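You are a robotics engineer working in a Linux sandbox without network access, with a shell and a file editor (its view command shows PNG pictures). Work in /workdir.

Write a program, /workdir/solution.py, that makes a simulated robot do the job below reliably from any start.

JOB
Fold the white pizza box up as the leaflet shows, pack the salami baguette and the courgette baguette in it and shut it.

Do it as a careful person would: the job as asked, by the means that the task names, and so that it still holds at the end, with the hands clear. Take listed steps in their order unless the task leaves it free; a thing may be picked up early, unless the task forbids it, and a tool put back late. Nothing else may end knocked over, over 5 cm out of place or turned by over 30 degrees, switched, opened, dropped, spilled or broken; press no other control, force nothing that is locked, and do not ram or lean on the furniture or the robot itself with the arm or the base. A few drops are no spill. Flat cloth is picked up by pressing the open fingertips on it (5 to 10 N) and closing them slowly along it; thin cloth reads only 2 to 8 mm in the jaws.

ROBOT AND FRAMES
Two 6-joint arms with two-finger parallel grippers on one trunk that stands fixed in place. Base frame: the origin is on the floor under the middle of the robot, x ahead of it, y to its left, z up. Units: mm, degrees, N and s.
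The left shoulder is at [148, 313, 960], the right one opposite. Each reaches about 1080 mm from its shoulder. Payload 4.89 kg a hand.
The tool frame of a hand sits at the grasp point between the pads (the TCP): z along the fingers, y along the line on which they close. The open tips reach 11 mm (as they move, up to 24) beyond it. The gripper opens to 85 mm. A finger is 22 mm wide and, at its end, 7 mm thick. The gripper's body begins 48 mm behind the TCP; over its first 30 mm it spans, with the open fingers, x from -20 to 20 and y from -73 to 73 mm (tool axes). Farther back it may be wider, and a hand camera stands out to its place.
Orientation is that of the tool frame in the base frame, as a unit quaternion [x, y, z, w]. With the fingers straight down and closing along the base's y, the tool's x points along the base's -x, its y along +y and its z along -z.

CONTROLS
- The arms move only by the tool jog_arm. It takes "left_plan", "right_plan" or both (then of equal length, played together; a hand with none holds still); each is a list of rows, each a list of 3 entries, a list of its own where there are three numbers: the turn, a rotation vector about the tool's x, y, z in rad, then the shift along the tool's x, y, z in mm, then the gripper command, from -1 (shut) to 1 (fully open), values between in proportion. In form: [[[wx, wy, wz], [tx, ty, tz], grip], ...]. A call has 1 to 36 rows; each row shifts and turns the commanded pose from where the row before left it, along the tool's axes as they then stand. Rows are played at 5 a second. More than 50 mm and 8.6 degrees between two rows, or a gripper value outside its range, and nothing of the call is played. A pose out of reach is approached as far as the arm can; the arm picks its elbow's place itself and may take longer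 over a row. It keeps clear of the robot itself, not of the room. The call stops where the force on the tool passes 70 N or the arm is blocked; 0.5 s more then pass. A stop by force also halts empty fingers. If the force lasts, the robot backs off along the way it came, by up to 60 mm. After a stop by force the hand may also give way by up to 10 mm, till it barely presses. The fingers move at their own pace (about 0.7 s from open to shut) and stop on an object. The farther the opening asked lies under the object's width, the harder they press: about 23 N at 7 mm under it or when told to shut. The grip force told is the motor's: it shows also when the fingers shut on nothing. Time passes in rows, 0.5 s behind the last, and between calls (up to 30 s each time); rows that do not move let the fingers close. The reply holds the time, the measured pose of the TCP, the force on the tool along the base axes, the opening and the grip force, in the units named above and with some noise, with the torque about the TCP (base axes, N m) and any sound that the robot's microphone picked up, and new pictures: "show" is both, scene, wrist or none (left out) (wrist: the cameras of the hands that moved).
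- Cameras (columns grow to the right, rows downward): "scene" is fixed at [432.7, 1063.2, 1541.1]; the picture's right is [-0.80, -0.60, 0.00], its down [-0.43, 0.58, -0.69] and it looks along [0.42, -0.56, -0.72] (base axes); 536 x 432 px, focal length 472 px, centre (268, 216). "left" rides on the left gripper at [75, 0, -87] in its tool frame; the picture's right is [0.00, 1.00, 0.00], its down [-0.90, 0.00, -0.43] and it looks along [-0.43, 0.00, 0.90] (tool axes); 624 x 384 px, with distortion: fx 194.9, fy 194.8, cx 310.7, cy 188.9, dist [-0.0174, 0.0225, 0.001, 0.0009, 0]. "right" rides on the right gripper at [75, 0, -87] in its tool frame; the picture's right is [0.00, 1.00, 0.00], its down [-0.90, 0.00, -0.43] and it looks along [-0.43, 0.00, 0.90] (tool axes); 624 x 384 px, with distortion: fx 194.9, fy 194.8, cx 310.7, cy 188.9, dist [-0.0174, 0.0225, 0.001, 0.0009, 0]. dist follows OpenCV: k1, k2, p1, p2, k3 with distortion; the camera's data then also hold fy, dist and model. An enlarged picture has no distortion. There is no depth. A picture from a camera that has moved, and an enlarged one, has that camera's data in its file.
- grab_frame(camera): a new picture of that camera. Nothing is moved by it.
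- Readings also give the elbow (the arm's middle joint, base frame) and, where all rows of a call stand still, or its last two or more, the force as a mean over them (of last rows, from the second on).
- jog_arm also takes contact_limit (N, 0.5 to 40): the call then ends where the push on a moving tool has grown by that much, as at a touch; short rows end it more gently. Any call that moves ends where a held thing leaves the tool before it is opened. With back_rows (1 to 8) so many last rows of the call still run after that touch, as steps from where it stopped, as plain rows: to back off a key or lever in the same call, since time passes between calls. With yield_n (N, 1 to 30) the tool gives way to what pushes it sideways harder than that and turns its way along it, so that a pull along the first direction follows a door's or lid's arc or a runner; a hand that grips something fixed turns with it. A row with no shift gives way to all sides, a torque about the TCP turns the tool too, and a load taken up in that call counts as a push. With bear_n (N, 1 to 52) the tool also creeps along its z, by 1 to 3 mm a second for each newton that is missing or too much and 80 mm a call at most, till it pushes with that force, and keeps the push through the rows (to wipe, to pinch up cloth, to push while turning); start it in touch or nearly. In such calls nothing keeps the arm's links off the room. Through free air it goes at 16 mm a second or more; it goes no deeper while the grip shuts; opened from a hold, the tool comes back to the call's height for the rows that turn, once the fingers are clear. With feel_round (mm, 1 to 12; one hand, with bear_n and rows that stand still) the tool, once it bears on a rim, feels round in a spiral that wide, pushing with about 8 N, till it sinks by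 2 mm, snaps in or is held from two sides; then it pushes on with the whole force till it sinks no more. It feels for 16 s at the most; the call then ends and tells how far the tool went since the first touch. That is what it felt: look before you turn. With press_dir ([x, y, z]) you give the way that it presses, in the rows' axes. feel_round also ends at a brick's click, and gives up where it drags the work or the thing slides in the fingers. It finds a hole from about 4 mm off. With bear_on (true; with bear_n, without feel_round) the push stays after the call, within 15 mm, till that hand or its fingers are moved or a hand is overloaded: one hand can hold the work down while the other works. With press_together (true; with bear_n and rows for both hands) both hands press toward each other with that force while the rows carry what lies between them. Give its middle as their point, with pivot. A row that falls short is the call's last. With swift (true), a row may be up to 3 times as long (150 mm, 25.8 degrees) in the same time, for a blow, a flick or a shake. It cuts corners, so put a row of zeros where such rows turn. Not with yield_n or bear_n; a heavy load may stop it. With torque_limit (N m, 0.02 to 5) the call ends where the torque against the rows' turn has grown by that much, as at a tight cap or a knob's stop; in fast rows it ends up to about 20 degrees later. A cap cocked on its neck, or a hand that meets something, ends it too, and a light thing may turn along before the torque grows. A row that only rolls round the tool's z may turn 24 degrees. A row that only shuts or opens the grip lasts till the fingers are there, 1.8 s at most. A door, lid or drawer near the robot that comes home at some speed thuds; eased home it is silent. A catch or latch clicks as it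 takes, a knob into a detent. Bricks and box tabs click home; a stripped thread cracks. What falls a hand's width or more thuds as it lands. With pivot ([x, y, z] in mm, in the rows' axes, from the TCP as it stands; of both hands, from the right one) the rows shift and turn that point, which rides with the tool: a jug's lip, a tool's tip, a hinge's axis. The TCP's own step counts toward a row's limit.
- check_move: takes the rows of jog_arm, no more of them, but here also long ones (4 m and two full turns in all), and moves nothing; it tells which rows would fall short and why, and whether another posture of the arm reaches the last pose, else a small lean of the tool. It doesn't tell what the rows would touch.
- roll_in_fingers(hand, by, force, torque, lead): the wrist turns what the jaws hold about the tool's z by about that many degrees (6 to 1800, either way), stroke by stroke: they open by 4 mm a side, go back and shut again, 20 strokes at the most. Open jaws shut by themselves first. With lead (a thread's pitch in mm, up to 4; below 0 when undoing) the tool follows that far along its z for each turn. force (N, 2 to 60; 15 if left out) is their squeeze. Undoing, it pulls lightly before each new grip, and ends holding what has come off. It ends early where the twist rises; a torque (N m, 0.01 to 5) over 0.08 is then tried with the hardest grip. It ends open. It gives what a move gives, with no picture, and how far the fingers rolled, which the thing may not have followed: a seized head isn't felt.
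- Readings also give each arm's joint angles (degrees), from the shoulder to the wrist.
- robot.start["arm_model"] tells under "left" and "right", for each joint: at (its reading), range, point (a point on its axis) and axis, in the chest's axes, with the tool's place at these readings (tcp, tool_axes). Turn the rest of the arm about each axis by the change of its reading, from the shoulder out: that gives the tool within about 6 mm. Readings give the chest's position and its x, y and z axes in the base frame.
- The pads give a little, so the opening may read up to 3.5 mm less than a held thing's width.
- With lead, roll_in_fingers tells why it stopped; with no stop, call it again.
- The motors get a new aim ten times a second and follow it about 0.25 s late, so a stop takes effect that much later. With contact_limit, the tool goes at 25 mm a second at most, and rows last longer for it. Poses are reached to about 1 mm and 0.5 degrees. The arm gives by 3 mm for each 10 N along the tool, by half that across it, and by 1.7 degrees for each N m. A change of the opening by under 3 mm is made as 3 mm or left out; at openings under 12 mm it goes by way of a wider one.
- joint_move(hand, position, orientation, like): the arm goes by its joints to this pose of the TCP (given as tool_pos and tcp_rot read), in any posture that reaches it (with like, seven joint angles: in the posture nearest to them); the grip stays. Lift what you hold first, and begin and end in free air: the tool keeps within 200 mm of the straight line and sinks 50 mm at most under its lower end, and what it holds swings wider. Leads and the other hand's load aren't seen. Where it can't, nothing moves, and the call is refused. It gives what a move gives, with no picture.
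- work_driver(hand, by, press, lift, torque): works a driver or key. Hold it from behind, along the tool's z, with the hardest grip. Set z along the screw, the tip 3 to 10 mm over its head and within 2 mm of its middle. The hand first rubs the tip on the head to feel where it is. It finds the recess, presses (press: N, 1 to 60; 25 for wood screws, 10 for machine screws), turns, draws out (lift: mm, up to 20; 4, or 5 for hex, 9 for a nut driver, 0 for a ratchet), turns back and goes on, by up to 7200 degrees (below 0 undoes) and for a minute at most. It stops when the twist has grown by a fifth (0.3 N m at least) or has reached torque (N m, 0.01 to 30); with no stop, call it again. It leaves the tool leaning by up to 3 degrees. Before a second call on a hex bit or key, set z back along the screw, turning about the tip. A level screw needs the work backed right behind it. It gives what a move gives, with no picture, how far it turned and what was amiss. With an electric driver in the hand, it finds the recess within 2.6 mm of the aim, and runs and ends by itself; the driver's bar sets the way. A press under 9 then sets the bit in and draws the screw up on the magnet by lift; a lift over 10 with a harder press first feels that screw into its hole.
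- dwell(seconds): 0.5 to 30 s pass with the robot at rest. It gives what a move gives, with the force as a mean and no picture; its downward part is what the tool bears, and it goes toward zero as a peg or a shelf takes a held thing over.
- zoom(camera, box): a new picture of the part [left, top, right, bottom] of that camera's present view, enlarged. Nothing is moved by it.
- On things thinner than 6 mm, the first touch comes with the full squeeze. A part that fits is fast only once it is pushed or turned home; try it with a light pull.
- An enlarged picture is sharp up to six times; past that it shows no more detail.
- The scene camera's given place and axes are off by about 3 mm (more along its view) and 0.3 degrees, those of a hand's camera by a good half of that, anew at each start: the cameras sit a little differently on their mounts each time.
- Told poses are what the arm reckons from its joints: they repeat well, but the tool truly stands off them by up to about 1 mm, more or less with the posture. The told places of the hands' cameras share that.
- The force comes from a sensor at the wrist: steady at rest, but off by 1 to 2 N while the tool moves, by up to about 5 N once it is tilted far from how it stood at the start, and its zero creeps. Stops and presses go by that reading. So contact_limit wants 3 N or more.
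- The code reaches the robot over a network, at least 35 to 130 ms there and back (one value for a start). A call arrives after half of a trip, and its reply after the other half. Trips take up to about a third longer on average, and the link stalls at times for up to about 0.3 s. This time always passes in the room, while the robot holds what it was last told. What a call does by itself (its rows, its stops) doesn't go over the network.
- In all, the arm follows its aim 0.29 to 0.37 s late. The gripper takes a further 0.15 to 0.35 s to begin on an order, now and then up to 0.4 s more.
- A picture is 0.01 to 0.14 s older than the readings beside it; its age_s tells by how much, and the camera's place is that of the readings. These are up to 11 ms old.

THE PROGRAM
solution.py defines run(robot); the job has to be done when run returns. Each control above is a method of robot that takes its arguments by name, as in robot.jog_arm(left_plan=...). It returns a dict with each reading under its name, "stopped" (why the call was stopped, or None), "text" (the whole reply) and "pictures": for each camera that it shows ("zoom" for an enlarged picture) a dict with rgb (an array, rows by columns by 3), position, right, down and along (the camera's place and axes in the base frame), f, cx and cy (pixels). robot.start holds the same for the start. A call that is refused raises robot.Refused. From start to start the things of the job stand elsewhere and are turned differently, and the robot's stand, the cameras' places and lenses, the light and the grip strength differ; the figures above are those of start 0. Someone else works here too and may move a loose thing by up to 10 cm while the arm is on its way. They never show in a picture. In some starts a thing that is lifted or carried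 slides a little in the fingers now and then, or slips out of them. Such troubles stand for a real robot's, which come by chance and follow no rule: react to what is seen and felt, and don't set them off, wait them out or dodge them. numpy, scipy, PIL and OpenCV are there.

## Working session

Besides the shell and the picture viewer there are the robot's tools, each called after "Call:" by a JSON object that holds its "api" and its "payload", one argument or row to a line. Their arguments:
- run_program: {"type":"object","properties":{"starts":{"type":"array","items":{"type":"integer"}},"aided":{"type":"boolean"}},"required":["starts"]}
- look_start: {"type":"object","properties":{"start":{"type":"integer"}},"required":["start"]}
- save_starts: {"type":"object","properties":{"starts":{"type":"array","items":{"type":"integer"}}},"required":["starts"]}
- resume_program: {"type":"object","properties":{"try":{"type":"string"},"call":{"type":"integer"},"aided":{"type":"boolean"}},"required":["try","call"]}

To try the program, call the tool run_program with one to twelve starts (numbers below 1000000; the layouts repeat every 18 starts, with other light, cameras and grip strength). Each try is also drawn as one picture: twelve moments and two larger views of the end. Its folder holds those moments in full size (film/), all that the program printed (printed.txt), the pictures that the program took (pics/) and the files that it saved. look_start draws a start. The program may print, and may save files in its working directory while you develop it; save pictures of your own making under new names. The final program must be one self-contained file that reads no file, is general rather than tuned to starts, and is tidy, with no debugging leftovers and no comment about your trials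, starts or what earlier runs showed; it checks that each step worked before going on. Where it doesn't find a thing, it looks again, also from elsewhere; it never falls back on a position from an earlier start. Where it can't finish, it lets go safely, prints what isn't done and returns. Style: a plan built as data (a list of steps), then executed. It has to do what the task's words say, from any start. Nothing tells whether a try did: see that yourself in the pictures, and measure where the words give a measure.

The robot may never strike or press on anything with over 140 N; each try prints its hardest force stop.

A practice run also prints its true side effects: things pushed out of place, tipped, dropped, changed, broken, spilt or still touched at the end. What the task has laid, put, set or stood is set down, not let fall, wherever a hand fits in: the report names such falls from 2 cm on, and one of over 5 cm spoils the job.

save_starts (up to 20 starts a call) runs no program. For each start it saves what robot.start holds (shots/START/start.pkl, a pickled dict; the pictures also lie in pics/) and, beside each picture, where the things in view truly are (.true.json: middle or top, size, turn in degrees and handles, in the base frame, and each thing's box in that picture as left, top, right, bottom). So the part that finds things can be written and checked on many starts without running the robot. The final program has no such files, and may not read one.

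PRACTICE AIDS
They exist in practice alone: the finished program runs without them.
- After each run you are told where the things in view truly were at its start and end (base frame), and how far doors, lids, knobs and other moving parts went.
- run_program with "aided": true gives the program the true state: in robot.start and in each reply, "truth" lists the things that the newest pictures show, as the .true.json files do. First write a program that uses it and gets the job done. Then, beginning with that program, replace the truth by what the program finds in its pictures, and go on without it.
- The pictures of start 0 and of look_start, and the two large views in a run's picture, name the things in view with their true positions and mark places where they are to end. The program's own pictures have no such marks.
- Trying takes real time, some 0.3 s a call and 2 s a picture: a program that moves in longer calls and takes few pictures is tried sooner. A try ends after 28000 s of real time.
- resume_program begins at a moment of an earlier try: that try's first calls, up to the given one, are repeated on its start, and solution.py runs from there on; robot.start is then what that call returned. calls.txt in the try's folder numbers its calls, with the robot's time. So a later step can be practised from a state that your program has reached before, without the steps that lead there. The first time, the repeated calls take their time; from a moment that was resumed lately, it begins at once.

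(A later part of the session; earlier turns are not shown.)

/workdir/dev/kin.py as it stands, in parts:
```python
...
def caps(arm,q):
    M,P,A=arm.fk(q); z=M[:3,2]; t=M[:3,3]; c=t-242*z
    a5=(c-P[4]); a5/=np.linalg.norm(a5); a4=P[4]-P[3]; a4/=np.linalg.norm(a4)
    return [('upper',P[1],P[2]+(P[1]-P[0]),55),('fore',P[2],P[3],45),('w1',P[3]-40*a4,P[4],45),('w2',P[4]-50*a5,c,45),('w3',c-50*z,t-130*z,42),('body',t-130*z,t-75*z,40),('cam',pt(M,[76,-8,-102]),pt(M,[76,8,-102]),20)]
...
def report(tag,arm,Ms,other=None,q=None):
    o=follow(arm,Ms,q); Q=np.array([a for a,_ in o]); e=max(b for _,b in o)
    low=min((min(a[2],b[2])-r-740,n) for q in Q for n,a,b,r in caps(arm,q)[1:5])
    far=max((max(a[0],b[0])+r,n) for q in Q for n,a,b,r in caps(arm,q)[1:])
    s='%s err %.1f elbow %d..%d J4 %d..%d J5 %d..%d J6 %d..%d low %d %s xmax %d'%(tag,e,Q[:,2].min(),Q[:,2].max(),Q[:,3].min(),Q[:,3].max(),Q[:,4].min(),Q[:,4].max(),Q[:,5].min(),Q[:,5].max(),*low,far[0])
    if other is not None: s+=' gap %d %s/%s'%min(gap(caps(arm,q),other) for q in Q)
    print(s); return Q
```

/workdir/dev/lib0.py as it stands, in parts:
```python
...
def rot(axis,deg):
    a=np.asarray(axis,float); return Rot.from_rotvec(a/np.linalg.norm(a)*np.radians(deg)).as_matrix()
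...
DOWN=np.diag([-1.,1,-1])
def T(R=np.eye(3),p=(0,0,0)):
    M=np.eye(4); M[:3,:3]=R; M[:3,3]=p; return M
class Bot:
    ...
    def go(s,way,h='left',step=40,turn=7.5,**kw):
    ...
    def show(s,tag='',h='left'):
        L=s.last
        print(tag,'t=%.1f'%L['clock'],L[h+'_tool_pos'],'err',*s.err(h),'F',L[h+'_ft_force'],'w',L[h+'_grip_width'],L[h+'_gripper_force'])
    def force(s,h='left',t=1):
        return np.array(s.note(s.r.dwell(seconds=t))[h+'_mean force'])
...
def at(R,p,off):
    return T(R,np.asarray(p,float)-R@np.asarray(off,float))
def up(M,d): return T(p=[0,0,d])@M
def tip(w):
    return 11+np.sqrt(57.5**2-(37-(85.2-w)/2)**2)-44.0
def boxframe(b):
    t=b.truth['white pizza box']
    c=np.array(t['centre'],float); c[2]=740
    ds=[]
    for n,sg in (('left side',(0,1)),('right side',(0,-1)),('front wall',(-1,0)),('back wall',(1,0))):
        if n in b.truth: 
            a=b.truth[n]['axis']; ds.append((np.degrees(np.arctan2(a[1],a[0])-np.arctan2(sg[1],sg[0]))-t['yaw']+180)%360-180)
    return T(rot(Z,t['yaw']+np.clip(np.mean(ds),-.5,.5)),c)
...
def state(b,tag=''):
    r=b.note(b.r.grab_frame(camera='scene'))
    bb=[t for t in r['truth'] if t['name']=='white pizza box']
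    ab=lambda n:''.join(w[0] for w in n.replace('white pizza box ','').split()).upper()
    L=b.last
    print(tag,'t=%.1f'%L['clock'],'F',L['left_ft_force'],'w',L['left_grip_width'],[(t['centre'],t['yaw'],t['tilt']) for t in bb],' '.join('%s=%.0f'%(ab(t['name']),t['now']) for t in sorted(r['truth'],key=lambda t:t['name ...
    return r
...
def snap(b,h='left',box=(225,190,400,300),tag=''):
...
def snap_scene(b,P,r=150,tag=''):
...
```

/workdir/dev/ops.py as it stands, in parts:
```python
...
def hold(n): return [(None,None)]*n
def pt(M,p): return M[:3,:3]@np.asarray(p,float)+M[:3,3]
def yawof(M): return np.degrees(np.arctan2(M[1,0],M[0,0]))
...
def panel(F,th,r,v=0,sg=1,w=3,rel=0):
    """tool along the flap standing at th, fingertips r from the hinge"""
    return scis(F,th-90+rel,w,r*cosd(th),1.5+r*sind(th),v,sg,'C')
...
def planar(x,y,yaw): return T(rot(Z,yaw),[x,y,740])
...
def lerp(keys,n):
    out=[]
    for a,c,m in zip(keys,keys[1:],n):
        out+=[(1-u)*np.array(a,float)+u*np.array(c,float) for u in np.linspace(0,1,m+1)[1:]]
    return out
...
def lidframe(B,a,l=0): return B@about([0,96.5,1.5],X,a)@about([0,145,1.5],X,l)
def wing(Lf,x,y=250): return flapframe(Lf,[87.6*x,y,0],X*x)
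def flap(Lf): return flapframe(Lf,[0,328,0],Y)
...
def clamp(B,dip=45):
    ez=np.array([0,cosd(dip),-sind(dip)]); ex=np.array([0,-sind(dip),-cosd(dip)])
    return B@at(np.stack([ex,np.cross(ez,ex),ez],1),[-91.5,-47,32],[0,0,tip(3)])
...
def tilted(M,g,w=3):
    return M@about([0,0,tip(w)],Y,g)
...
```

View /workdir/runs/033_start15/shots.png

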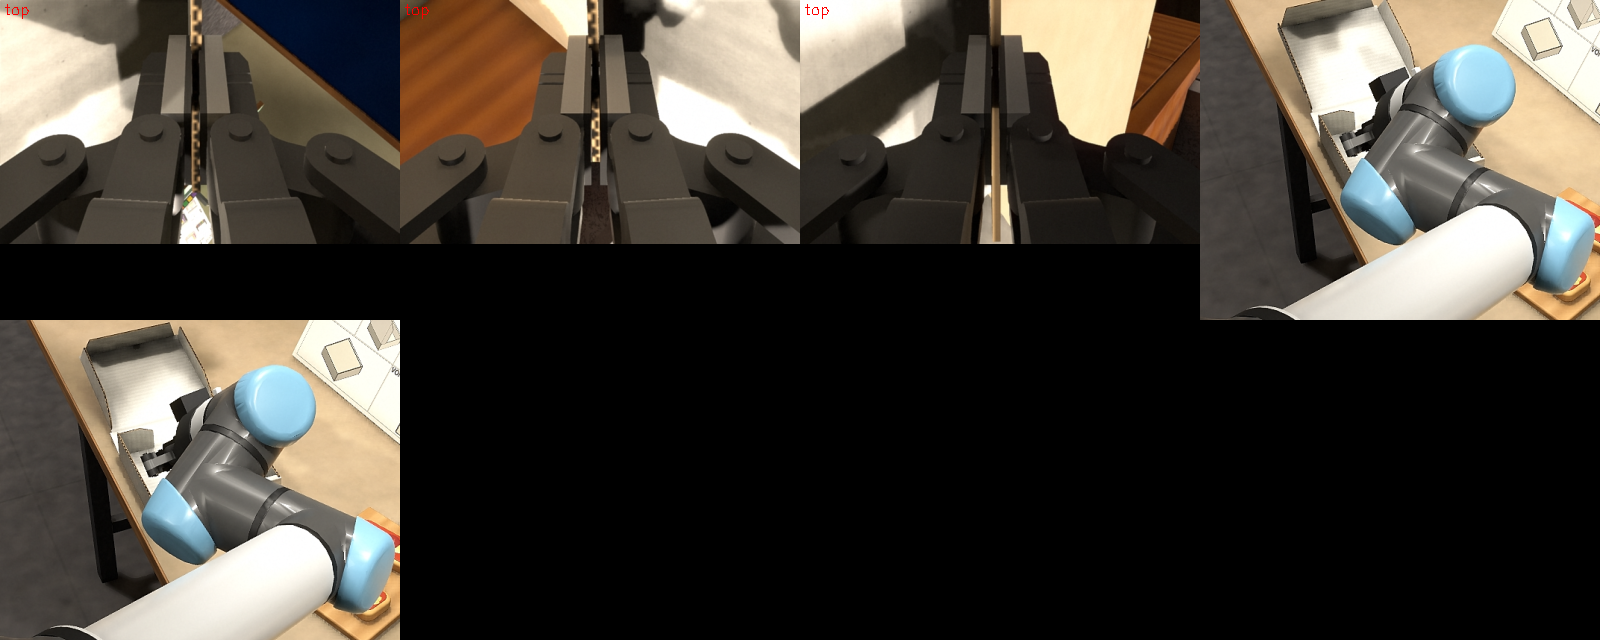

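View /tmp/leaf.png

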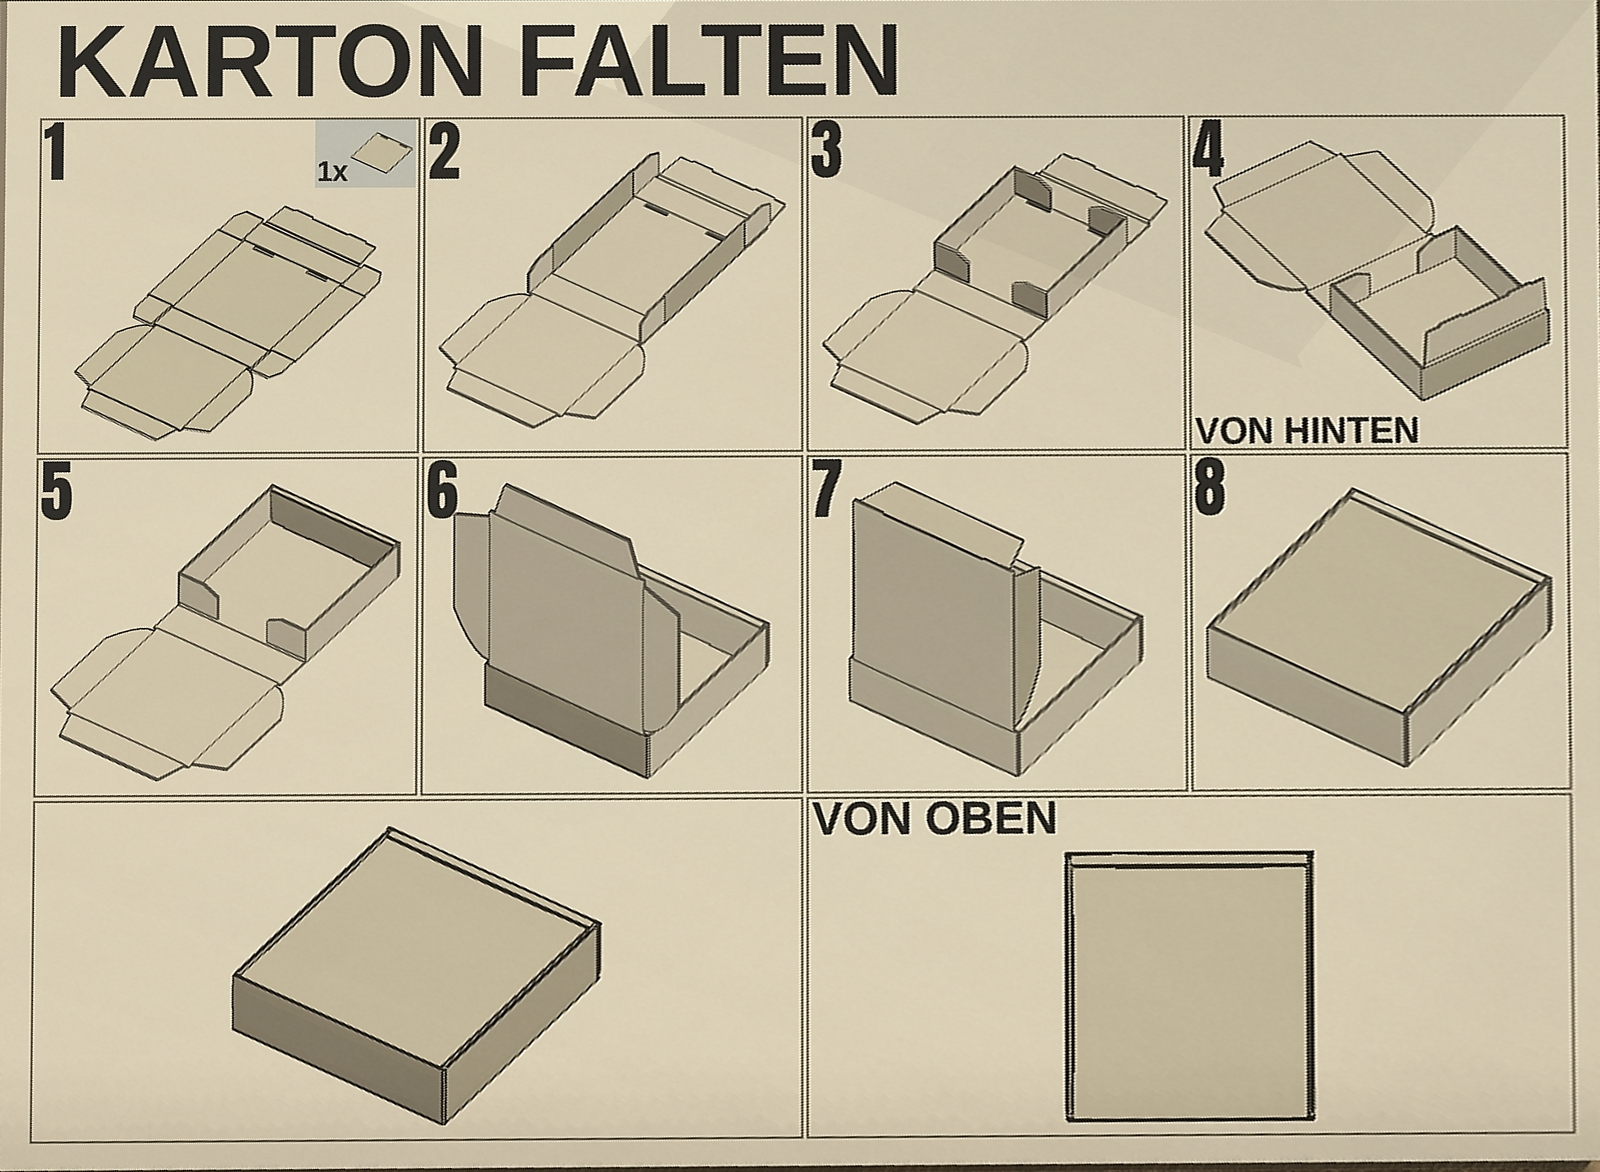

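```bash
cd /workdir; cat > dev/e26.py <<'E'
def run(robot):
    b=Bot(robot); b.grip['left']=0; r=state(b,'start')
    b.go([(up(b.cmd['left'],80),70)])
    B=boxframe(b)
    b.go([(T(DOWN,[520,-150,1000]),None)],h='right')
    b.go([(T(rot(Z,0)@DOWN,[760,260,960]),70)]); r=state(b,'over')
    for name,x,ws in (('salami baguette',36,(56,52,49)),('courgette baguette',-36,(56,51,48))):
        t=b.truth[name]; print(t)
        a=(t['yaw']+90)%180-90
        M=at(rot(Z,a)@DOWN,[t['centre'][0],t['centre'][1],755],[0,0,tip(50)])
        b.go([(up(M,100),70),(M,70,15)]); snap(b,box=(160,100,464,340))
        f0=b.force()
        for w in ws:
            b.go([(None,w)]+hold(4)); b.show('w%d'%w)
        snap(b,box=(160,100,464,340))
        b.go([(up(M,20),None,5)]); print(b.force()-f0); b.show('lift'); print(b.truth[name])
        b.go([(up(M,110),None,15)]); b.show('up'); print(b.truth[name])
        Q=at(rot(Z,yawof(B)+(90 if a>0 else -90))@DOWN,pt(B,[x,0,6]),[0,0,tip(50)])
        b.go([(up(Q,120),None,25),(up(Q,10),None,15),(Q,None,3)]+hold(1)); b.show('down'); print(b.truth[name])
        b.go([(None,57)]+hold(3)+[(up(Q,130),57,15)]); snap(b,box=(160,60,464,300)); state(b,'packed'); print(b.truth[name])
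        print(b.last['left_joint angles'])
E
cat dev/lib0.py dev/ops.py dev/e26.py > solution.py
```

```text
(no output)
```

Call:
{"api": "resume_program", "payload": {
  "try": "033_start15",
  "call": 275,
  "aided": true
}}

```text
start 15: the program ran to its end; ended at 790 s after 36 calls; force stops 0; side effects: none; picture: runs/034_start15/film.png
truly, at the start (base frame, mm): white pizza box middle [757.0, 511.0, 741.0], turned -10.0 degrees; salami baguette middle [891.0, 214.0, 763.0], turned 115.0 degrees; white pizza box inside top [757.0, 513.0, 743.0], turned -10.0 degrees; courgette baguette middle [804.0, 182.0, 763.0], turned 107.0 degrees; white pizza box left side middle [643.0, 531.0, 741.0], turned to 0.0 degrees (shut 90.0, open 0.0); white pizza box left front ear middle [622.0, 411.0, 741.0], turned to -0.0 degrees (shut 90.0, open 0.0); white pizza box left back ear middle [664.0, 650.0, 741.0], turned to 0.0 degrees (shut 90.0, open 0.0); white pizza box front wall middle [736.0, 392.0, 741.0], turned to -0.0 degrees (shut 90.0, open 0.0); white pizza box back wall middle [778.0, 630.0, 741.0], turned to -0.0 degrees (shut 90.0, open 0.0); white pizza box wall top middle [731.0, 365.0, 741.0], turned to -0.0 degrees (shut 90.0, open 0.0); white pizza box left lid wing middle [694.0, 766.0, 741.0], turned to 0.0 degrees (shut 90.0, open 0.0); white pizza box inner wall middle [727.0, 339.0, 741.0], turned to 0.0 degrees (shut 90.0, open 0.0); white pizza box lid middle [798.0, 744.0, 741.0], turned to 0.0 degrees (shut 90.0, open 0.0)
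truly, at the end (base frame, mm): white pizza box middle [714.0, 475.0, 741.0], turned -1.0 degrees; salami baguette middle [750.0, 474.0, 754.0], turned 89.0 degrees; white pizza box inside top [714.0, 477.0, 743.0], turned -1.0 degrees; courgette baguette middle [678.0, 476.0, 754.0], turned 89.0 degrees; white pizza box left side middle [622.0, 476.0, 766.0], turned to 90.0 degrees (shut 90.0, open 0.0); white pizza box wall top middle [712.0, 381.0, 789.0], turned to 91.3 degrees (shut 90.0, open 0.0); white pizza box inner wall middle [712.0, 385.0, 766.0], turned to 87.9 degrees (shut 90.0, open 0.0); white pizza box left back ear middle [651.0, 569.0, 765.0], turned to 90.2 degrees (shut 90.0, open 0.0); white pizza box left front ear middle [650.0, 382.0, 766.0], turned to 89.6 degrees (shut 90.0, open 0.0); white pizza box front wall middle [712.0, 378.0, 766.0], turned to 89.4 degrees (shut 90.0, open 0.0); white pizza box right side middle [805.0, 473.0, 766.0], turned to 89.6 degrees (shut 90.0, open 0.0); white pizza box right back ear middle [780.0, 567.0, 766.0], turned to 90.1 degrees (shut 90.0, open 0.0); white pizza box back wall middle [716.0, 595.0, 747.0], turned to 12.0 degrees (shut 90.0, open 0.0); white pizza box left lid wing middle [632.0, 710.0, 787.0], turned to 94.7 degrees (shut 90.0, open 0.0); white pizza box lid middle [717.0, 709.0, 768.0], turned to -1.5 degrees (shut 90.0, open 0.0); white pizza box right lid wing middle [803.0, 707.0, 787.0], turned to 95.0 degrees (shut 90.0, open 0.0)
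truly, parts that move: white pizza box left side turns from 90 (shut) to 0 (open) degrees: 0 at the start, 0 to 91.6 on the way, 90 at the end; white pizza box left front ear turns from 90 (shut) to 0 (open) degrees: -0 at the start, -0 to 89.6 on the way, 89.6 at the end; white pizza box left back ear turns from 90 (shut) to 0 (open) degrees: 0 at the start, 0 to 90.4 on the way, 90.2 at the end; white pizza box front wall turns from 90 (shut) to 0 (open) degrees: -0 at the start, -0 to 89.4 on the way, 89.4 at the end; white pizza box back wall turns from 90 (shut) to 0 (open) degrees: -0 at the start, -0 to 84.8 on the way, 12 at the end; white pizza box wall top turns from 90 (shut) to 0 (open) degrees: -0 at the start, -0 to 91.4 on the way, 91.3 at the end; white pizza box left lid wing turns from 90 (shut) to 0 (open) degrees: 0 at the start, 0 to 158.3 on the way, 94.7 at the end; white pizza box inner wall turns from 90 (shut) to 0 (open) degrees: 0 at the start, 0 to 87.9 on the way, 87.9 at the end
 0, 'foot_top_z': [861.0, 883.0]}
down t=753.2 [750.1, 474.6, 766.5] err [0.1, 0.3, -0.6] [-0.1, 0.1, -0.0] F [0.7, 1.3, -0.4] w 49.7 1.9
{'name': 'salami baguette', 'centre': [750.0, 474.0, 754.0], 'size': [132.0, 50.0, 22.0], 'yaw': 89.0, 'tilt': 0, 'foot_top_z': [743.0, 765.0]}
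packed t=756.9 F [1.3, 1.1, -0.8] w 57.5 [([714.0, 475.0, 741.0], -1.0, 0)] BW=12 FW=89 IW=88 LBE=90 LLW=95 LS=90 L=-2 RBE=90 RFE=90 RLW=95 RS=90 WT=91
{'name': 'salami baguette', 'centre': [750.0, 474.0, 754.0], 'size': [132.0, 50.0, 22.0], 'yaw': 89.0, 'tilt': 0, 'foot_top_z': [743.0, 765.0]}
[-15.6, 32.7, 0.0, 84.6, 117.4, 90.1, -106.7]
{'name': 'courgette baguette', 'centre': [804.0, 182.0, 763.0], 'size': [132.0, 50.0, 22.0], 'yaw': 107.0, 'tilt': 0, 'foot_top_z': [752.0, 774.0]}
w56 t=765.4 [803.7, 182.0, 774.7] err [-0.3, 0.0, -1.4] [-0.0, 0.2, -0.1] F [0.5, 0.8, -0.3] w 56.4 0.0
w51 t=767.6 [803.7, 182.0, 774.7] err [-0.3, 0.0, -1.4] [-0.0, 0.2, -0.1] F [1.0, 0.8, -0.2] w 51.5 0.0
STOPPED stopped in row 5 (left hand): the held thing left the tool; the commanded pose is now the 
STOPPED stopped in row 1 (left hand): the held thing left the tool; the commanded pose is now the 
STOPPED stopped in row 1 (left hand): the held thing left the tool; the commanded pose is now the 
w48 t=773.8 [803.5, 181.8, 776.3] err [-0.5, -0.2, 0.2] [-0.0, 0.2, -0.1] F [0.7, 1.2, -0.5] w 49.2 2.5
[ 0.31  0.19 -0.97]
lift t=777.7 [803.6, 182.0, 795.4] err [-0.4, 0.0, -0.7] [-0.0, 0.2, -0.1] F [1.1, 1.1, -1.5] w 49.2 2.9
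{'name': 'courgette baguette', 'centre': [803.0, 182.0, 782.0], 'size': [132.0, 50.0, 22.0], 'yaw': 107.0, 'tilt': 0, 'foot_top_z': [771.0, 793.0]}
up t=779.7 [803.7, 181.8, 885.4] err [-0.3, -0.2, -0.7] [-0.0, 0.2, -0.1] F [1.2, 0.6, -1.4] w 49.2 3.1
{'name': 'courgette baguette', 'centre': [803.0, 182.0, 872.0], 'size': [132.0, 50.0, 22.0], 'yaw': 107.0, 'tilt': 0, 'foot_top_z': [861.0, 883.0]}
down t=785.8 [678.2, 476.5, 767.5] err [0.2, 0.8, 0.4] [0.2, 0.1, -0.0] F [0.9, 1.2, -0.3] w 49.2 2.7
{'name': 'courgette baguette', 'centre': [678.0, 476.0, 754.0], 'size': [132.0, 50.0, 22.0], 'yaw': 89.0, 'tilt': 0, 'foot_top_z': [743.0, 765.0]}
packed t=789.6 F [0.6, 0.7, -1.2] w 57.3 [([714.0, 475.0, 741.0], -1.0, 0)] BW=12 FW=89 IW=88 LBE=90 LFE=90 LLW=95 LS=90 L=-2 RBE=90 RLW=95 RS=90 WT=91
{'name': 'courgette baguette', 'centre': [678.0, 476.0, 754.0], 'size': [132.0, 50.0, 22.0], 'yaw': 89.0, 'tilt': 0, 'foot_top_z': [743.0, 765.0]}
[-17.6, 24.2, 0.0, 97.8, 121.9, 90.2, -108.7]
```

```bash
cd /workdir; head -16 runs/034_start15/printed.txt | cut -c1-200; tail -3 runs/034_start15/calls.txt
```

```text
start t=720.9 F [1.3, 1.3, -0.9] w 0.0 [([714.0, 475.0, 741.0], -1.0, 0)] BW=12 FW=89 IW=88 LBE=90 LLW=95 LS=90 L=-2 LF=101 RBE=90 RLW=95 RS=90 WT=91
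over t=729.8 F [1.1, 1.4, -0.6] w 69.9 [([714.0, 475.0, 741.0], -1.0, 0)] BW=12 FW=89 IW=88 LBE=90 LS=90 RBE=90 RS=90 WT=91
{'name': 'salami baguette', 'centre': [891.0, 214.0, 763.0], 'size': [132.0, 50.0, 22.0], 'yaw': 115.0, 'tilt': 0, 'foot_top_z': [752.0, 774.0]}
w56 t=738.1 [891.0, 214.2, 775.7] err [0.0, 0.2, -0.4] [0.1, -0.1, -0.1] F [1.3, 0.6, 0.0] w 55.9 0.1
w52 t=739.9 [891.0, 214.2, 775.7] err [0.0, 0.2, -0.4] [0.1, -0.1, -0.1] F [1.3, 1.0, 0.0] w 52.0 0.0
w49 t=741.8 [891.0, 214.2, 775.7] err [0.0, 0.2, -0.4] [0.1, -0.1, -0.1] F [1.4, 0.7, 0.1] w 49.7 1.4
[-0.24 -0.1  -1.4 ]
lift t=745.3 [890.9, 214.3, 795.2] err [-0.1, 0.3, -0.9] [0.1, -0.1, -0.1] F [0.8, 0.8, -1.6] w 49.7 1.2
{'name': 'salami baguette', 'centre': [891.0, 214.0, 783.0], 'size': [132.0, 50.0, 22.0], 'yaw': 115.0, 'tilt': 0, 'foot_top_z': [772.0, 793.0]}
up t=747.4 [891.0, 214.3, 885.0] err [0.0, 0.3, -1.1] [0.1, -0.1, -0.1] F [0.9, 0.9, -1.3] w 49.7 2.1
{'name': 'salami baguette', 'centre': [891.0, 214.0, 872.0], 'size': [132.0, 50.0, 22.0], 'yaw': 115.0, 'tilt': 0, 'foot_top_z': [861.0, 883.0]}
down t=753.2 [750.1, 474.6, 766.5] err [0.1, 0.3, -0.6] [-0.1, 0.1, -0.0] F [0.7, 1.3, -0.4] w 49.7 1.9
{'name': 'salami baguette', 'centre': [750.0, 474.0, 754.0], 'size': [132.0, 50.0, 22.0], 'yaw': 89.0, 'tilt': 0, 'foot_top_z': [743.0, 765.0]}
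packed t=756.9 F [1.3, 1.1, -0.8] w 57.5 [([714.0, 475.0, 741.0], -1.0, 0)] BW=12 FW=89 IW=88 LBE=90 LLW=95 LS=90 L=-2 RBE=90 RFE=90 RLW=95 RS=90 WT=91
{'name': 'salami baguette', 'centre': [750.0, 474.0, 754.0], 'size': [132.0, 50.0, 22.0], 'yaw': 89.0, 'tilt': 0, 'foot_top_z': [743.0, 765.0]}
[-15.6, 32.7, 0.0, 84.6, 117.4, 90.1, -106.7]
309 789.6 s jog_arm
310 789.7 s zoom
311 790.2 s grab_frame
```

View /workdir/runs/034_start15/shots.png

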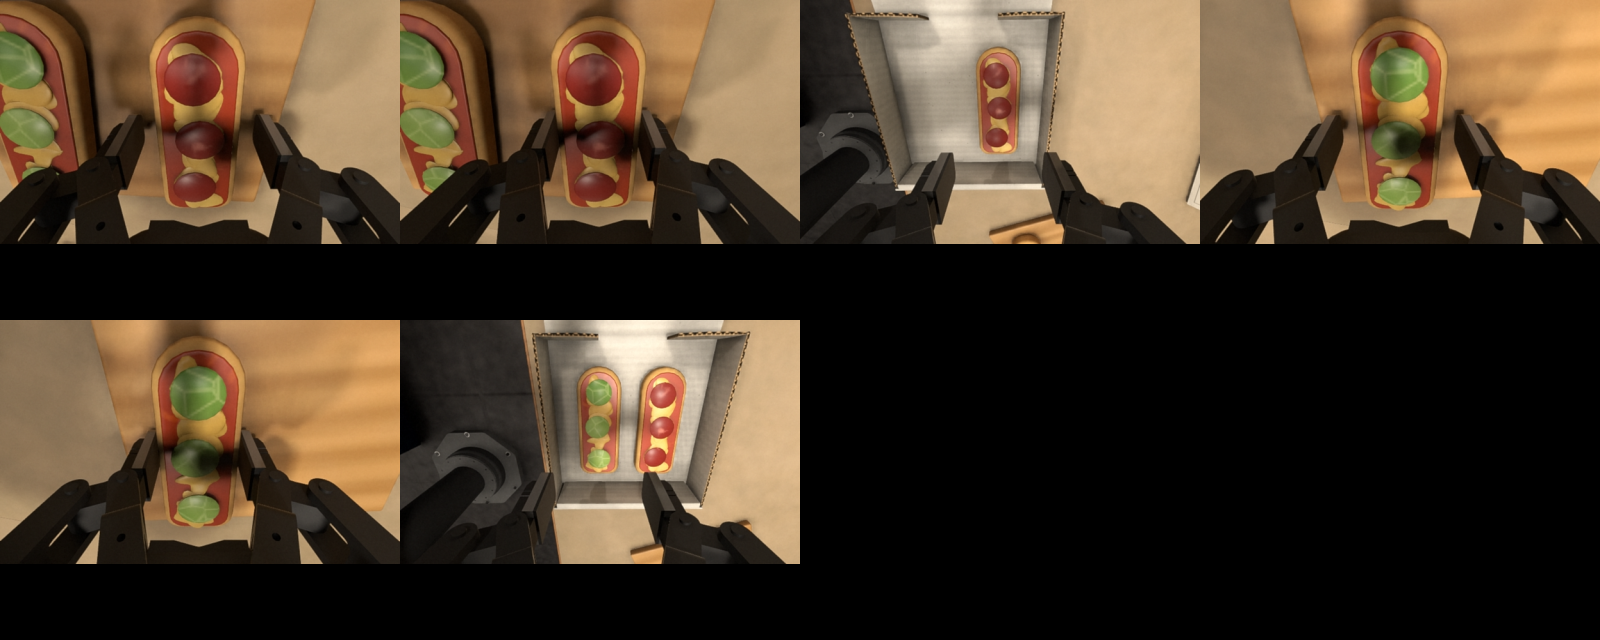

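```bash
cd /workdir; cat >> dev/ops.py <<'E'
def pusher(B,a,l,w=50,depth=12,dz=0):
    th=a+l; tau=np.clip(90-th,0,45)
    R=B[:3,:3]@rot(X,-tau)@rot(Z,90)@DOWN
    Lf=lidframe(B,a,l)
    if th<90: M=at(R,pt(Lf,[0,329.5,0]),[11,0,tip(w)-depth])
    else: M=at(R,pt(Lf,[0,329.5-depth,0]),[11,0,tip(w)])
    return up(M,dz)
def shut(b,w=50,a0=8,amax=88):
    B=boxframe(b)
    P=lambda a,l,dz=0:pusher(B,a,l,w,dz=dz)
    S=P(a0,0); print(S)
    b.go([(up(S@T(p=[0,0,-60]),100),w),(S@T(p=[0,0,-60]),w),(S,w,10)]); state(b,'under'); print(b.last['left_joint angles'])
    K=[(a0,0),(30,8),(60,10),(amax,10),(amax,30),(amax,50),(amax,65),(amax-2,72),(amax-2,78),(amax-2,84),(amax,90)]
    for p,q,n in zip(K,K[1:],(8,8,8,6,6,5,4,4,4,4)):
        b.go([(P(*k),w) for k in lerp([p,q],[n])]+hold(1)); state(b,str(q))
        if q[1] in (30,65,78,90): snap_scene(b,pt(B,[0,0,60]),170,str(q))
    for d in (3,6): b.go([(P(90,90,-d),w,2)]+hold(2)); state(b,'press')
    b.go([(P(90,90,10),w,3),(P(90,90,120),w,20)]); state(b,'off')
    b.force(t=20); state(b,'later'); snap(b,box=(160,60,464,300))
E
cat > dev/e27.py <<'E'
def run(robot):
    b=Bot(robot); r=state(b,'start')
    shut(b)
E
cat dev/lib0.py dev/ops.py dev/e27.py > solution.py
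```

```text
(no output)
```

Call:
{"api": "resume_program", "payload": {
  "try": "034_start15",
  "call": 311,
  "aided": true
}}

```text
start 15: the program ran to its end; ended at 850 s after 36 calls; force stops 0; side effects: none; picture: runs/035_start15/film.png
truly, at the start (base frame, mm): white pizza box middle [757.0, 511.0, 741.0], turned -10.0 degrees; salami baguette middle [891.0, 214.0, 763.0], turned 115.0 degrees; white pizza box inside top [757.0, 513.0, 743.0], turned -10.0 degrees; courgette baguette middle [804.0, 182.0, 763.0], turned 107.0 degrees; white pizza box left side middle [643.0, 531.0, 741.0], turned to 0.0 degrees (shut 90.0, open 0.0); white pizza box left front ear middle [622.0, 411.0, 741.0], turned to -0.0 degrees (shut 90.0, open 0.0); white pizza box left back ear middle [664.0, 650.0, 741.0], turned to 0.0 degrees (shut 90.0, open 0.0); white pizza box front wall middle [736.0, 392.0, 741.0], turned to -0.0 degrees (shut 90.0, open 0.0); white pizza box back wall middle [778.0, 630.0, 741.0], turned to -0.0 degrees (shut 90.0, open 0.0); white pizza box wall top middle [731.0, 365.0, 741.0], turned to -0.0 degrees (shut 90.0, open 0.0); white pizza box left lid wing middle [694.0, 766.0, 741.0], turned to 0.0 degrees (shut 90.0, open 0.0); white pizza box inner wall middle [727.0, 339.0, 741.0], turned to 0.0 degrees (shut 90.0, open 0.0); white pizza box lid middle [798.0, 744.0, 741.0], turned to 0.0 degrees (shut 90.0, open 0.0)
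truly, at the end (base frame, mm): white pizza box middle [714.0, 475.0, 741.0], turned -1.0 degrees; salami baguette middle [750.0, 474.0, 754.0], turned 89.0 degrees; white pizza box inside top [714.0, 476.0, 743.0], turned -1.0 degrees; courgette baguette middle [678.0, 476.0, 754.0], turned 89.0 degrees; white pizza box wall top middle [712.0, 381.0, 789.0], turned to 91.3 degrees (shut 90.0, open 0.0); white pizza box inner wall middle [712.0, 385.0, 766.0], turned to 87.9 degrees (shut 90.0, open 0.0); white pizza box front wall middle [712.0, 378.0, 766.0], turned to 89.4 degrees (shut 90.0, open 0.0); white pizza box left front ear middle [649.0, 382.0, 766.0], turned to 89.6 degrees (shut 90.0, open 0.0); white pizza box right front ear middle [774.0, 380.0, 766.0], turned to 89.6 degrees (shut 90.0, open 0.0); white pizza box left side middle [622.0, 476.0, 766.0], turned to 90.0 degrees (shut 90.0, open 0.0); white pizza box right side middle [805.0, 473.0, 766.0], turned to 89.6 degrees (shut 90.0, open 0.0); white pizza box left back ear middle [651.0, 569.0, 765.0], turned to 90.2 degrees (shut 90.0, open 0.0); white pizza box right back ear middle [780.0, 566.0, 766.0], turned to 90.1 degrees (shut 90.0, open 0.0); white pizza box back wall middle [716.0, 595.0, 744.0], turned to 5.0 degrees (shut 90.0, open 0.0); serving board middle [848.0, 198.0, 746.0], turned 110.0 degrees; yellow plug middle [758.0, -198.0, 747.0], turned -81.0 degrees
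truly, parts that move: white pizza box left side turns from 90 (shut) to 0 (open) degrees: 0 at the start, 0 to 90 on the way, 90 at the end; white pizza box left front ear turns from 90 (shut) to 0 (open) degrees: -0 at the start, -0 to 89.6 on the way, 89.6 at the end; white pizza box left back ear turns from 90 (shut) to 0 (open) degrees: 0 at the start, 0 to 90.2 on the way, 90.2 at the end; white pizza box front wall turns from 90 (shut) to 0 (open) degrees: -0 at the start, -0 to 89.4 on the way, 89.4 at the end; white pizza box back wall turns from 90 (shut) to 0 (open) degrees: -0 at the start, -0 to 12 on the way, 5 at the end; white pizza box wall top turns from 90 (shut) to 0 (open) degrees: -0 at the start, -0 to 91.3 on the way, 91.3 at the end; white pizza box left lid wing turns from 90 (shut) to 0 (open) degrees: 0 at the start, 0 to 94.7 on the way, 94.7 at the end; white pizza box inner wall turns from 90 (shut) to 0 (open) degrees: 0 at the start, 0 to 87.9 on the way, 87.9 at the end
 -7.06965402e-01  8.16605875e+02]
 [ 7.07106781e-01 -1.57009246e-16 -7.07106781e-01  7.71118551e+02]
 [ 0.00000000e+00  0.00000000e+00  0.00000000e+00  1.00000000e+00]]
SHORT ([-7.0, -23.2, 139.0], [-11.3, -0.2, 27.8]) [-45.9, 75.6, 0.0, 1.8, 37.5, 71.8, 4.0]
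under t=795.4 F [2.4, 1.4, -0.4] w 51.3 [([714.0, 475.0, 741.0], -1.0, 0)] BW=12 IW=88 LBE=90 LLW=95 LS=90 L=-2 LF=101 RBE=90 RLW=95 RS=90 WT=91
[-45.9, 75.6, 0.0, 1.8, 37.5, 71.8, 4.0]
(30, 8) t=799.0 F [2.9, 2.2, -1.0] w 51.3 [([714.0, 475.0, 741.0], -1.0, 0)] BW=5 IW=88 LBE=90 LLW=95 LS=90 L=-3 LF=101 RBE=90 RLW=95 RS=90 WT=91
(60, 10) t=802.0 F [1.8, 1.5, -0.4] w 51.3 [([714.0, 475.0, 741.0], -1.0, 0)] BW=5 FW=89 IW=88 LBE=90 LLW=95 LS=90 L=-3 LF=101 RBE=90 RLW=95 RS=90 WT=91
(88, 10) t=804.8 F [1.6, 1.3, -0.4] w 51.3 [([714.0, 475.0, 741.0], -1.0, 0)] BW=5 FW=89 IW=88 LBE=90 LLW=95 LS=90 L=-3 RBE=90 RFE=90 RLW=95 RS=90 WT=91
(88, 30) t=807.1 F [1.6, 1.4, -0.2] w 51.3 [([714.0, 475.0, 741.0], -1.0, 0)] BW=5 FW=89 IW=88 LBE=90 LFE=90 LLW=95 LS=90 L=-3 RBE=90 RFE=90 RS=90 WT=91
(88, 50) t=809.8 F [1.4, 0.9, -0.1] w 51.3 [([714.0, 475.0, 741.0], -1.0, 0)] BW=5 FW=89 IW=88 LBE=90 LFE=90 LLW=95 LS=90 L=-3 RBE=90 RFE=90 RS=90 WT=91
(88, 65) t=811.9 F [1.5, 0.9, -0.4] w 51.3 [([714.0, 475.0, 741.0], -1.0, 0)] BW=5 FW=89 IW=88 LBE=90 LFE=90 LS=90 L=-3 RBE=90 RFE=90 RS=90 WT=91
(86, 72) t=814.2 F [1.1, 1.3, 0.0] w 51.3 [([714.0, 475.0, 741.0], -1.0, 0)] BW=5 FW=89 IW=88 LBE=90 LFE=90 LS=90 L=-3 RBE=90 RFE=90 RS=90 WT=91
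(86, 78) t=816.2 F [1.6, 0.8, 0.0] w 51.3 [([714.0, 475.0, 741.0], -1.0, 0)] BW=5 FW=89 IW=88 LBE=90 LFE=90 LS=90 L=-3 RBE=90 RFE=90 RS=90 WT=91
(86, 84) t=818.6 F [1.2, 0.9, -0.3] w 51.3 [([714.0, 475.0, 741.0], -1.0, 0)] BW=5 FW=89 IW=88 LBE=90 LFE=90 LS=90 L=-3 RBE=90 RFE=90 RS=90 WT=91
(88, 90) t=820.6 F [1.3, 1.3, 0.1] w 51.3 [([714.0, 475.0, 741.0], -1.0, 0)] BW=5 FW=89 IW=88 LBE=90 LFE=90 LS=90 L=-3 RBE=90 RFE=90 RS=90 WT=91
press t=823.4 F [1.5, 1.2, 0.0] w 51.3 [([714.0, 475.0, 741.0], -1.0, 0)] BW=5 FW=89 IW=88 LBE=90 LFE=90 LS=90 L=-3 RBE=90 RFE=90 RS=90 WT=91
press t=825.1 F [1.6, 0.6, -0.7] w 51.3 [([714.0, 475.0, 741.0], -1.0, 0)] BW=5 FW=89 IW=88 LBE=90 LFE=90 LS=90 L=-3 RBE=90 RFE=90 RS=90 WT=91
off t=828.5 F [0.9, 1.2, -1.0] w 51.3 [([714.0, 475.0, 741.0], -1.0, 0)] BW=5 FW=89 IW=88 LBE=90 LFE=90 LS=90 L=-3 RBE=90 RFE=90 RS=90 WT=91
later t=849.3 F [1.3, 0.9, -0.9] w 51.3 [([714.0, 475.0, 741.0], -1.0, 0)] BW=5 FW=89 IW=88 LBE=90 LFE=90 LS=90 L=-3 RBE=90 RFE=90 RS=90 WT=91
```

```bash
cd /workdir; cat > /tmp/k1.py <<'E'
exec(open('/workdir/dev/kin.py').read())
for pose in ((675,450,10),(680,450,20),(690,450,25),(730,450,20),(735,440,28)):
    B=planar(*pose); print(pose)
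    q=report(' clamp',R,[T(DOWN,[550,100,1000]),up(clamp(B),60),clamp(B)])[-1]; oc=caps(R,q)
    home=[T(rot(Z,0)@DOWN,[560,650,950])]
    report(' raise',L,home+[tilted(panel(wing(lidframe(B,a,min(a/2,10)),-1,265),40,17,0,1),25) for a in (0,20,40,60,88)],oc)
    report(' near',L,home+[panel(wing(lidframe(B,20),-1,260),t,19,0,1) for t in (45,90,120,143)],oc)
    report(' far',L,home+[panel(wing(lidframe(B,15),1,275),t,19,0,-1) for t in (45,90,120,143)],oc)
    report(' flap',L,home+[panel(flap(lidframe(B,a)),t,20,0,1) for a,t in ((10,45),(5,90),(2,120),(2,143))],oc)
    S=pusher(B,8,0)
    report(' shut',L,home+[up(S@T(p=[0,0,-40]),60),S]+[pusher(B,*k) for k in ((30,8),(60,10),(88,10),(88,50),(88,90))])
E
python3 /tmp/k1.py
```

```text
(675, 450, 10)
 clamp err 0.0 elbow 49..71 J4 102..144 J5 51..89 J6 -52..35 low 99 w3 xmax 704
 raise err 0.0 elbow 106..146 J4 117..235 J5 35..135 J6 -38..26 low 60 w3 xmax 604 gap 91 cam/body
 near err 0.0 elbow 65..145 J4 67..226 J5 73..116 J6 -38..94 low 93 w2 xmax 863 gap 194 cam/body
 far err 614.2 elbow 2..153 J4 -66..117 J5 72..113 J6 -38..91 low -186 w3 xmax 878 gap 110 upper/body
 flap err 0.0 elbow 76..106 J4 94..172 J5 65..142 J6 -50..-23 low 67 w3 xmax 707 gap 98 w2/body
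 shut err 0.0 elbow 65..106 J4 77..132 J5 59..90 J6 -38..90 low 81 w3 xmax 730
(680, 450, 20)
 clamp err 0.0 elbow 41..71 J4 102..129 J5 47..89 J6 -67..35 low 99 w3 xmax 740
 raise err 0.0 elbow 106..151 J4 117..216 J5 35..149 J6 -38..38 low 60 w3 xmax 604 gap 91 cam/body
 near err 0.0 elbow 71..150 J4 67..235 J5 84..112 J6 -38..99 low 90 w2 xmax 829 gap 194 cam/body
 far err 0.0 elbow 18..123 J4 49..223 J5 80..108 J6 -38..92 low 47 w2 xmax 956 gap 230 w2/body
 flap err 0.0 elbow 91..108 J4 104..159 J5 63..144 J6 -44..-7 low 67 w3 xmax 704 gap 126 w2/body
 shut err 0.0 elbow 83..106 J4 87..130 J5 55..90 J6 -38..100 low 81 w3 xmax 755
(690, 450, 25)
 clamp err 0.0 elbow 31..71 J4 102..117 J5 45..89 J6 -75..35 low 99 w3 xmax 766
 raise err 0.0 elbow 106..153 J4 117..215 J5 36..154 J6 -38..46 low 60 w3 xmax 604 gap 87 w3/w2
 near err 0.0 elbow 72..150 J4 67..235 J5 90..110 J6 -38..102 low 90 w2 xmax 818 gap 194 cam/body
 far err 0.0 elbow 25..125 J4 51..225 J5 86..105 J6 -38..95 low 46 w2 xmax 938 gap 236 cam/body
 flap err 0.0 elbow 98..109 J4 109..149 J5 62..144 J6 -40..2 low 67 w3 xmax 709 gap 135 w3/body
 shut err 0.0 elbow 91..106 J4 93..129 J5 54..90 J6 -38..105 low 81 w3 xmax 776
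(730, 450, 20)
 clamp err 0.0 elbow 22..71 J4 102..117 J5 46..89 J6 -70..35 low 99 w3 xmax 783
 raise err 0.0 elbow 106..144 J4 117..211 J5 37..149 J6 -38..42 low 60 w3 xmax 608 gap 91 cam/body
 near err 0.0 elbow 58..142 J4 60..227 J5 89..111 J6 -38..100 low 89 w2 xmax 879 gap 194 cam/body
 far err 625.2 elbow 2..142 J4 -66..117 J5 84..130 J6 -38..96 low -188 w3 xmax 892 gap 156 upper/body
 flap err 0.0 elbow 84..106 J4 103..150 J5 62..144 J6 -40..-4 low 67 w3 xmax 754 gap 131 w1/body
 shut err 0.0 elbow 77..106 J4 87..126 J5 54..90 J6 -38..101 low 81 w3 xmax 805
(735, 440, 28)
 clamp err 112.3 elbow 2..71 J4 86..102 J5 45..89 J6 -83..35 low 75 w3 xmax 823
 raise err 0.0 elbow 106..149 J4 117..222 J5 40..157 J6 -38..54 low 55 w2 xmax 621 gap 67 w3/w2
 near err 0.0 elbow 65..145 J4 63..228 J5 90..109 J6 -38..105 low 91 w2 xmax 851 gap 196 cam/body
 far err 613.8 elbow 2..145 J4 -66..117 J5 90..121 J6 -38..102 low -189 w3 xmax 881 gap 195 upper/body
 flap err 0.0 elbow 98..106 J4 113..141 J5 60..144 J6 -38..11 low 67 w3 xmax 752 gap 141 w3/body
 shut err 0.0 elbow 84..106 J4 97..125 J5 51..90 J6 -38..109 low 81 w3 xmax 827
```

```bash
cd /workdir; cat > dev/e27.py <<'E'
def run(robot):
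    b=Bot(robot); r=state(b,'start')
    b.go([(T(DOWN,[640,650,960]),50),(T(rot(Z,90)@DOWN,[680,800,940]),50)])
    shut(b)
E
sed -i 's/S=P(a0,0); print(S)/S=P(a0,0)/; s/(up(S@T(p=\[0,0,-60\]),100),w),(S@T(p=\[0,0,-60\]),w),(S,w,10)\]); state(b,.under.)/(up(S@T(p=[0,0,-50]),50),w),(S@T(p=[0,0,-50]),w),(S,w,10)]); state(b,"under")/' dev/ops.py
cat dev/lib0.py dev/ops.py dev/e27.py > solution.py
```

```text
(no output)
```

Call:
{"api": "resume_program", "payload": {
  "try": "034_start15",
  "call": 311,
  "aided": true
}}

```text
start 15: the program ran to its end; ended at 854 s after 37 calls; force stops 0; side effects: none; picture: runs/036_start15/film.png
truly, at the start (base frame, mm): white pizza box middle [757.0, 511.0, 741.0], turned -10.0 degrees; salami baguette middle [891.0, 214.0, 763.0], turned 115.0 degrees; white pizza box inside top [757.0, 513.0, 743.0], turned -10.0 degrees; courgette baguette middle [804.0, 182.0, 763.0], turned 107.0 degrees; white pizza box left side middle [643.0, 531.0, 741.0], turned to 0.0 degrees (shut 90.0, open 0.0); white pizza box left front ear middle [622.0, 411.0, 741.0], turned to -0.0 degrees (shut 90.0, open 0.0); white pizza box left back ear middle [664.0, 650.0, 741.0], turned to 0.0 degrees (shut 90.0, open 0.0); white pizza box front wall middle [736.0, 392.0, 741.0], turned to -0.0 degrees (shut 90.0, open 0.0); white pizza box back wall middle [778.0, 630.0, 741.0], turned to -0.0 degrees (shut 90.0, open 0.0); white pizza box wall top middle [731.0, 365.0, 741.0], turned to -0.0 degrees (shut 90.0, open 0.0); white pizza box left lid wing middle [694.0, 766.0, 741.0], turned to 0.0 degrees (shut 90.0, open 0.0); white pizza box inner wall middle [727.0, 339.0, 741.0], turned to 0.0 degrees (shut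 90.0, open 0.0); white pizza box lid middle [798.0, 744.0, 741.0], turned to 0.0 degrees (shut 90.0, open 0.0)
truly, at the end (base frame, mm): white pizza box middle [713.0, 464.0, 741.0], turned -1.0 degrees; salami baguette middle [750.0, 464.0, 754.0], turned 89.0 degrees; white pizza box inside top [713.0, 465.0, 743.0], turned -1.0 degrees; courgette baguette middle [678.0, 466.0, 754.0], turned 89.0 degrees; white pizza box lid flap middle [714.0, 525.0, 947.0], turned to 100.7 degrees (shut 90.0, open 0.0); white pizza box wall top middle [712.0, 370.0, 789.0], turned to 91.3 degrees (shut 90.0, open 0.0); white pizza box inner wall middle [712.0, 374.0, 766.0], turned to 87.9 degrees (shut 90.0, open 0.0); white pizza box lid middle [715.0, 566.0, 867.0], turned to 54.3 degrees (shut 90.0, open 0.0); white pizza box front wall middle [712.0, 367.0, 766.0], turned to 89.4 degrees (shut 90.0, open 0.0); white pizza box right lid wing middle [800.0, 546.0, 865.0], turned to 94.9 degrees (shut 90.0, open 0.0); white pizza box left lid wing middle [629.0, 549.0, 865.0], turned to 94.7 degrees (shut 90.0, open 0.0); white pizza box left side middle [622.0, 465.0, 766.0], turned to 90.0 degrees (shut 90.0, open 0.0); white pizza box right side middle [805.0, 462.0, 766.0], turned to 89.6 degrees (shut 90.0, open 0.0); white pizza box left back ear middle [650.0, 558.0, 765.0], turned to 89.4 degrees (shut 90.0, open 0.0); white pizza box right back ear middle [779.0, 557.0, 766.0], turned to 88.4 degrees (shut 90.0, open 0.0); white pizza box back wall middle [715.0, 575.0, 760.0], turned to 50.9 degrees (shut 90.0, open 0.0)
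truly, parts that move: white pizza box left side turns from 90 (shut) to 0 (open) degrees: 0 at the start, 0 to 90 on the way, 90 at the end; white pizza box left front ear turns from 90 (shut) to 0 (open) degrees: -0 at the start, -0 to -0 on the way, -0 at the end; white pizza box left back ear turns from 90 (shut) to 0 (open) degrees: 0 at the start, 0 to 90.2 on the way, 89.4 at the end; white pizza box front wall turns from 90 (shut) to 0 (open) degrees: -0 at the start, -0 to 89.4 on the way, 89.4 at the end; white pizza box back wall turns from 90 (shut) to 0 (open) degrees: -0 at the start, -0 to 90.5 on the way, 50.9 at the end; white pizza box wall top turns from 90 (shut) to 0 (open) degrees: -0 at the start, -0 to 91.3 on the way, 91.3 at the end; white pizza box left lid wing turns from 90 (shut) to 0 (open) degrees: 0 at the start, 0 to 94.7 on the way, 94.7 at the end; white pizza box inner wall turns from 90 (shut) to 0 (open) degrees: 0 at the start, 0 to 87.9 on the way, 87.9 at the end
start t=790.2 F [1.0, 0.7, -1.5] w 57.3 [([714.0, 475.0, 741.0], -1.0, 0)] BW=12 FW=89 IW=88 LBE=90 LLW=95 LS=90 L=-2 LF=101 RBE=90 RLW=95 RS=90 WT=91
under t=799.9 F [2.1, 1.9, -0.6] w 51.3 [([714.0, 475.0, 741.0], -1.0, 0)] BW=12 IW=88 LBE=90 LLW=95 LS=90 L=-2 LF=101 RBE=90 RLW=95 RS=90
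[-49.3, 71.8, 0.0, 31.5, 65.7, 63.2, 30.3]
(30, 8) t=802.7 F [1.8, 2.1, -0.6] w 51.3 [([714.0, 475.0, 741.0], -1.0, 0)] BW=35 LBE=90 LLW=95 LS=90 L=1 LF=101 RBE=90 RLW=95 RS=90 WT=91
(60, 10) t=805.5 F [2.1, 2.2, -1.4] w 51.3 [([714.0, 474.0, 742.0], -1.0, 0)] BW=63 IW=88 LBE=90 LLW=95 LS=90 L=6 LF=101 RBE=90 RLW=95 RS=90 WT=91
(88, 10) t=809.2 F [0.8, 1.7, -0.4] w 49.2 [([713.0, 471.0, 741.0], -1.0, 0)] BW=88 FW=89 IW=88 LBE=90 LLW=95 LS=90 L=9 LF=101 RBE=90 RLW=95 RS=90 WT=91
(88, 30) t=811.6 F [1.3, 1.7, 0.5] w 49.2 [([713.0, 464.0, 741.0], -1.0, 0)] BW=90 FW=89 IW=88 LBE=90 LLW=95 LS=90 L=24 LF=101 RBE=90 RLW=95 RS=90 WT=91
(88, 50) t=814.3 F [0.8, 2.2, -0.2] w 49.2 [([713.0, 464.0, 741.0], -1.0, 0)] BW=90 FW=89 IW=88 LBE=90 LLW=95 LS=90 L=44 LF=101 RBE=90 RLW=95 RS=90 WT=91
(88, 65) t=816.5 F [0.9, 1.8, 0.4] w 49.2 [([713.0, 464.0, 741.0], -1.0, 0)] BW=90 FW=89 IW=88 LBE=90 LLW=95 LS=90 L=60 LF=101 RBE=90 RLW=95 RS=90 WT=91
(86, 72) t=818.8 F [1.0, 0.8, 0.2] w 49.2 [([713.0, 464.0, 741.0], -1.0, 0)] BW=90 FW=89 IW=88 LBE=90 LLW=95 LS=90 L=66 LF=101 RBE=90 RLW=95 RS=90 WT=91
(86, 78) t=820.7 F [0.9, 1.6, 0.5] w 49.2 [([713.0, 464.0, 741.0], -1.0, 0)] BW=90 FW=89 IW=88 LBE=90 LLW=95 LS=90 L=72 LF=101 RBE=90 RLW=95 RS=90 WT=91
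(86, 84) t=823.0 F [1.5, 1.2, 0.4] w 49.2 [([713.0, 464.0, 741.0], -1.0, 0)] BW=90 FW=89 IW=88 LBE=90 LLW=95 LS=90 L=79 LF=101 RBE=90 RLW=95 RS=90 WT=91
(88, 90) t=825.0 F [1.4, 0.4, 0.1] w 49.2 [([713.0, 464.0, 741.0], -1.0, 0)] BW=90 FW=89 IW=88 LBE=90 LLW=95 LS=90 L=88 LF=101 RBE=90 RLW=95 RS=90 WT=91
press t=827.9 F [1.3, 0.9, 0.3] w 49.2 [([713.0, 464.0, 741.0], -1.0, 0)] BW=90 FW=89 IW=88 LBE=90 LLW=95 LS=90 L=91 LF=101 RBE=90 RLW=95 RS=90 WT=91
press t=829.7 F [1.9, 0.9, 1.2] w 49.2 [([713.0, 464.0, 741.0], -1.0, 0)] BW=90 FW=89 IW=88 LBE=90 LLW=95 LS=90 L=92 LF=101 RBE=90 RLW=95 RS=90 WT=91
off t=833.1 F [0.8, 0.9, -0.8] w 49.2 [([713.0, 464.0, 741.0], -1.0, 0)] BW=51 FW=89 IW=88 LBE=89 LLW=95 LS=90 L=54 LF=101 RBE=88 RLW=95 RS=90 WT=91
later t=853.8 F [1.4, 0.8, -1.2] w 49.2 [([713.0, 464.0, 741.0], -1.0, 0)] BW=51 FW=89 IW=88 LBE=89 LLW=95 LS=90 L=54 LF=101 RBE=88 RLW=95 RS=90 WT=91
```

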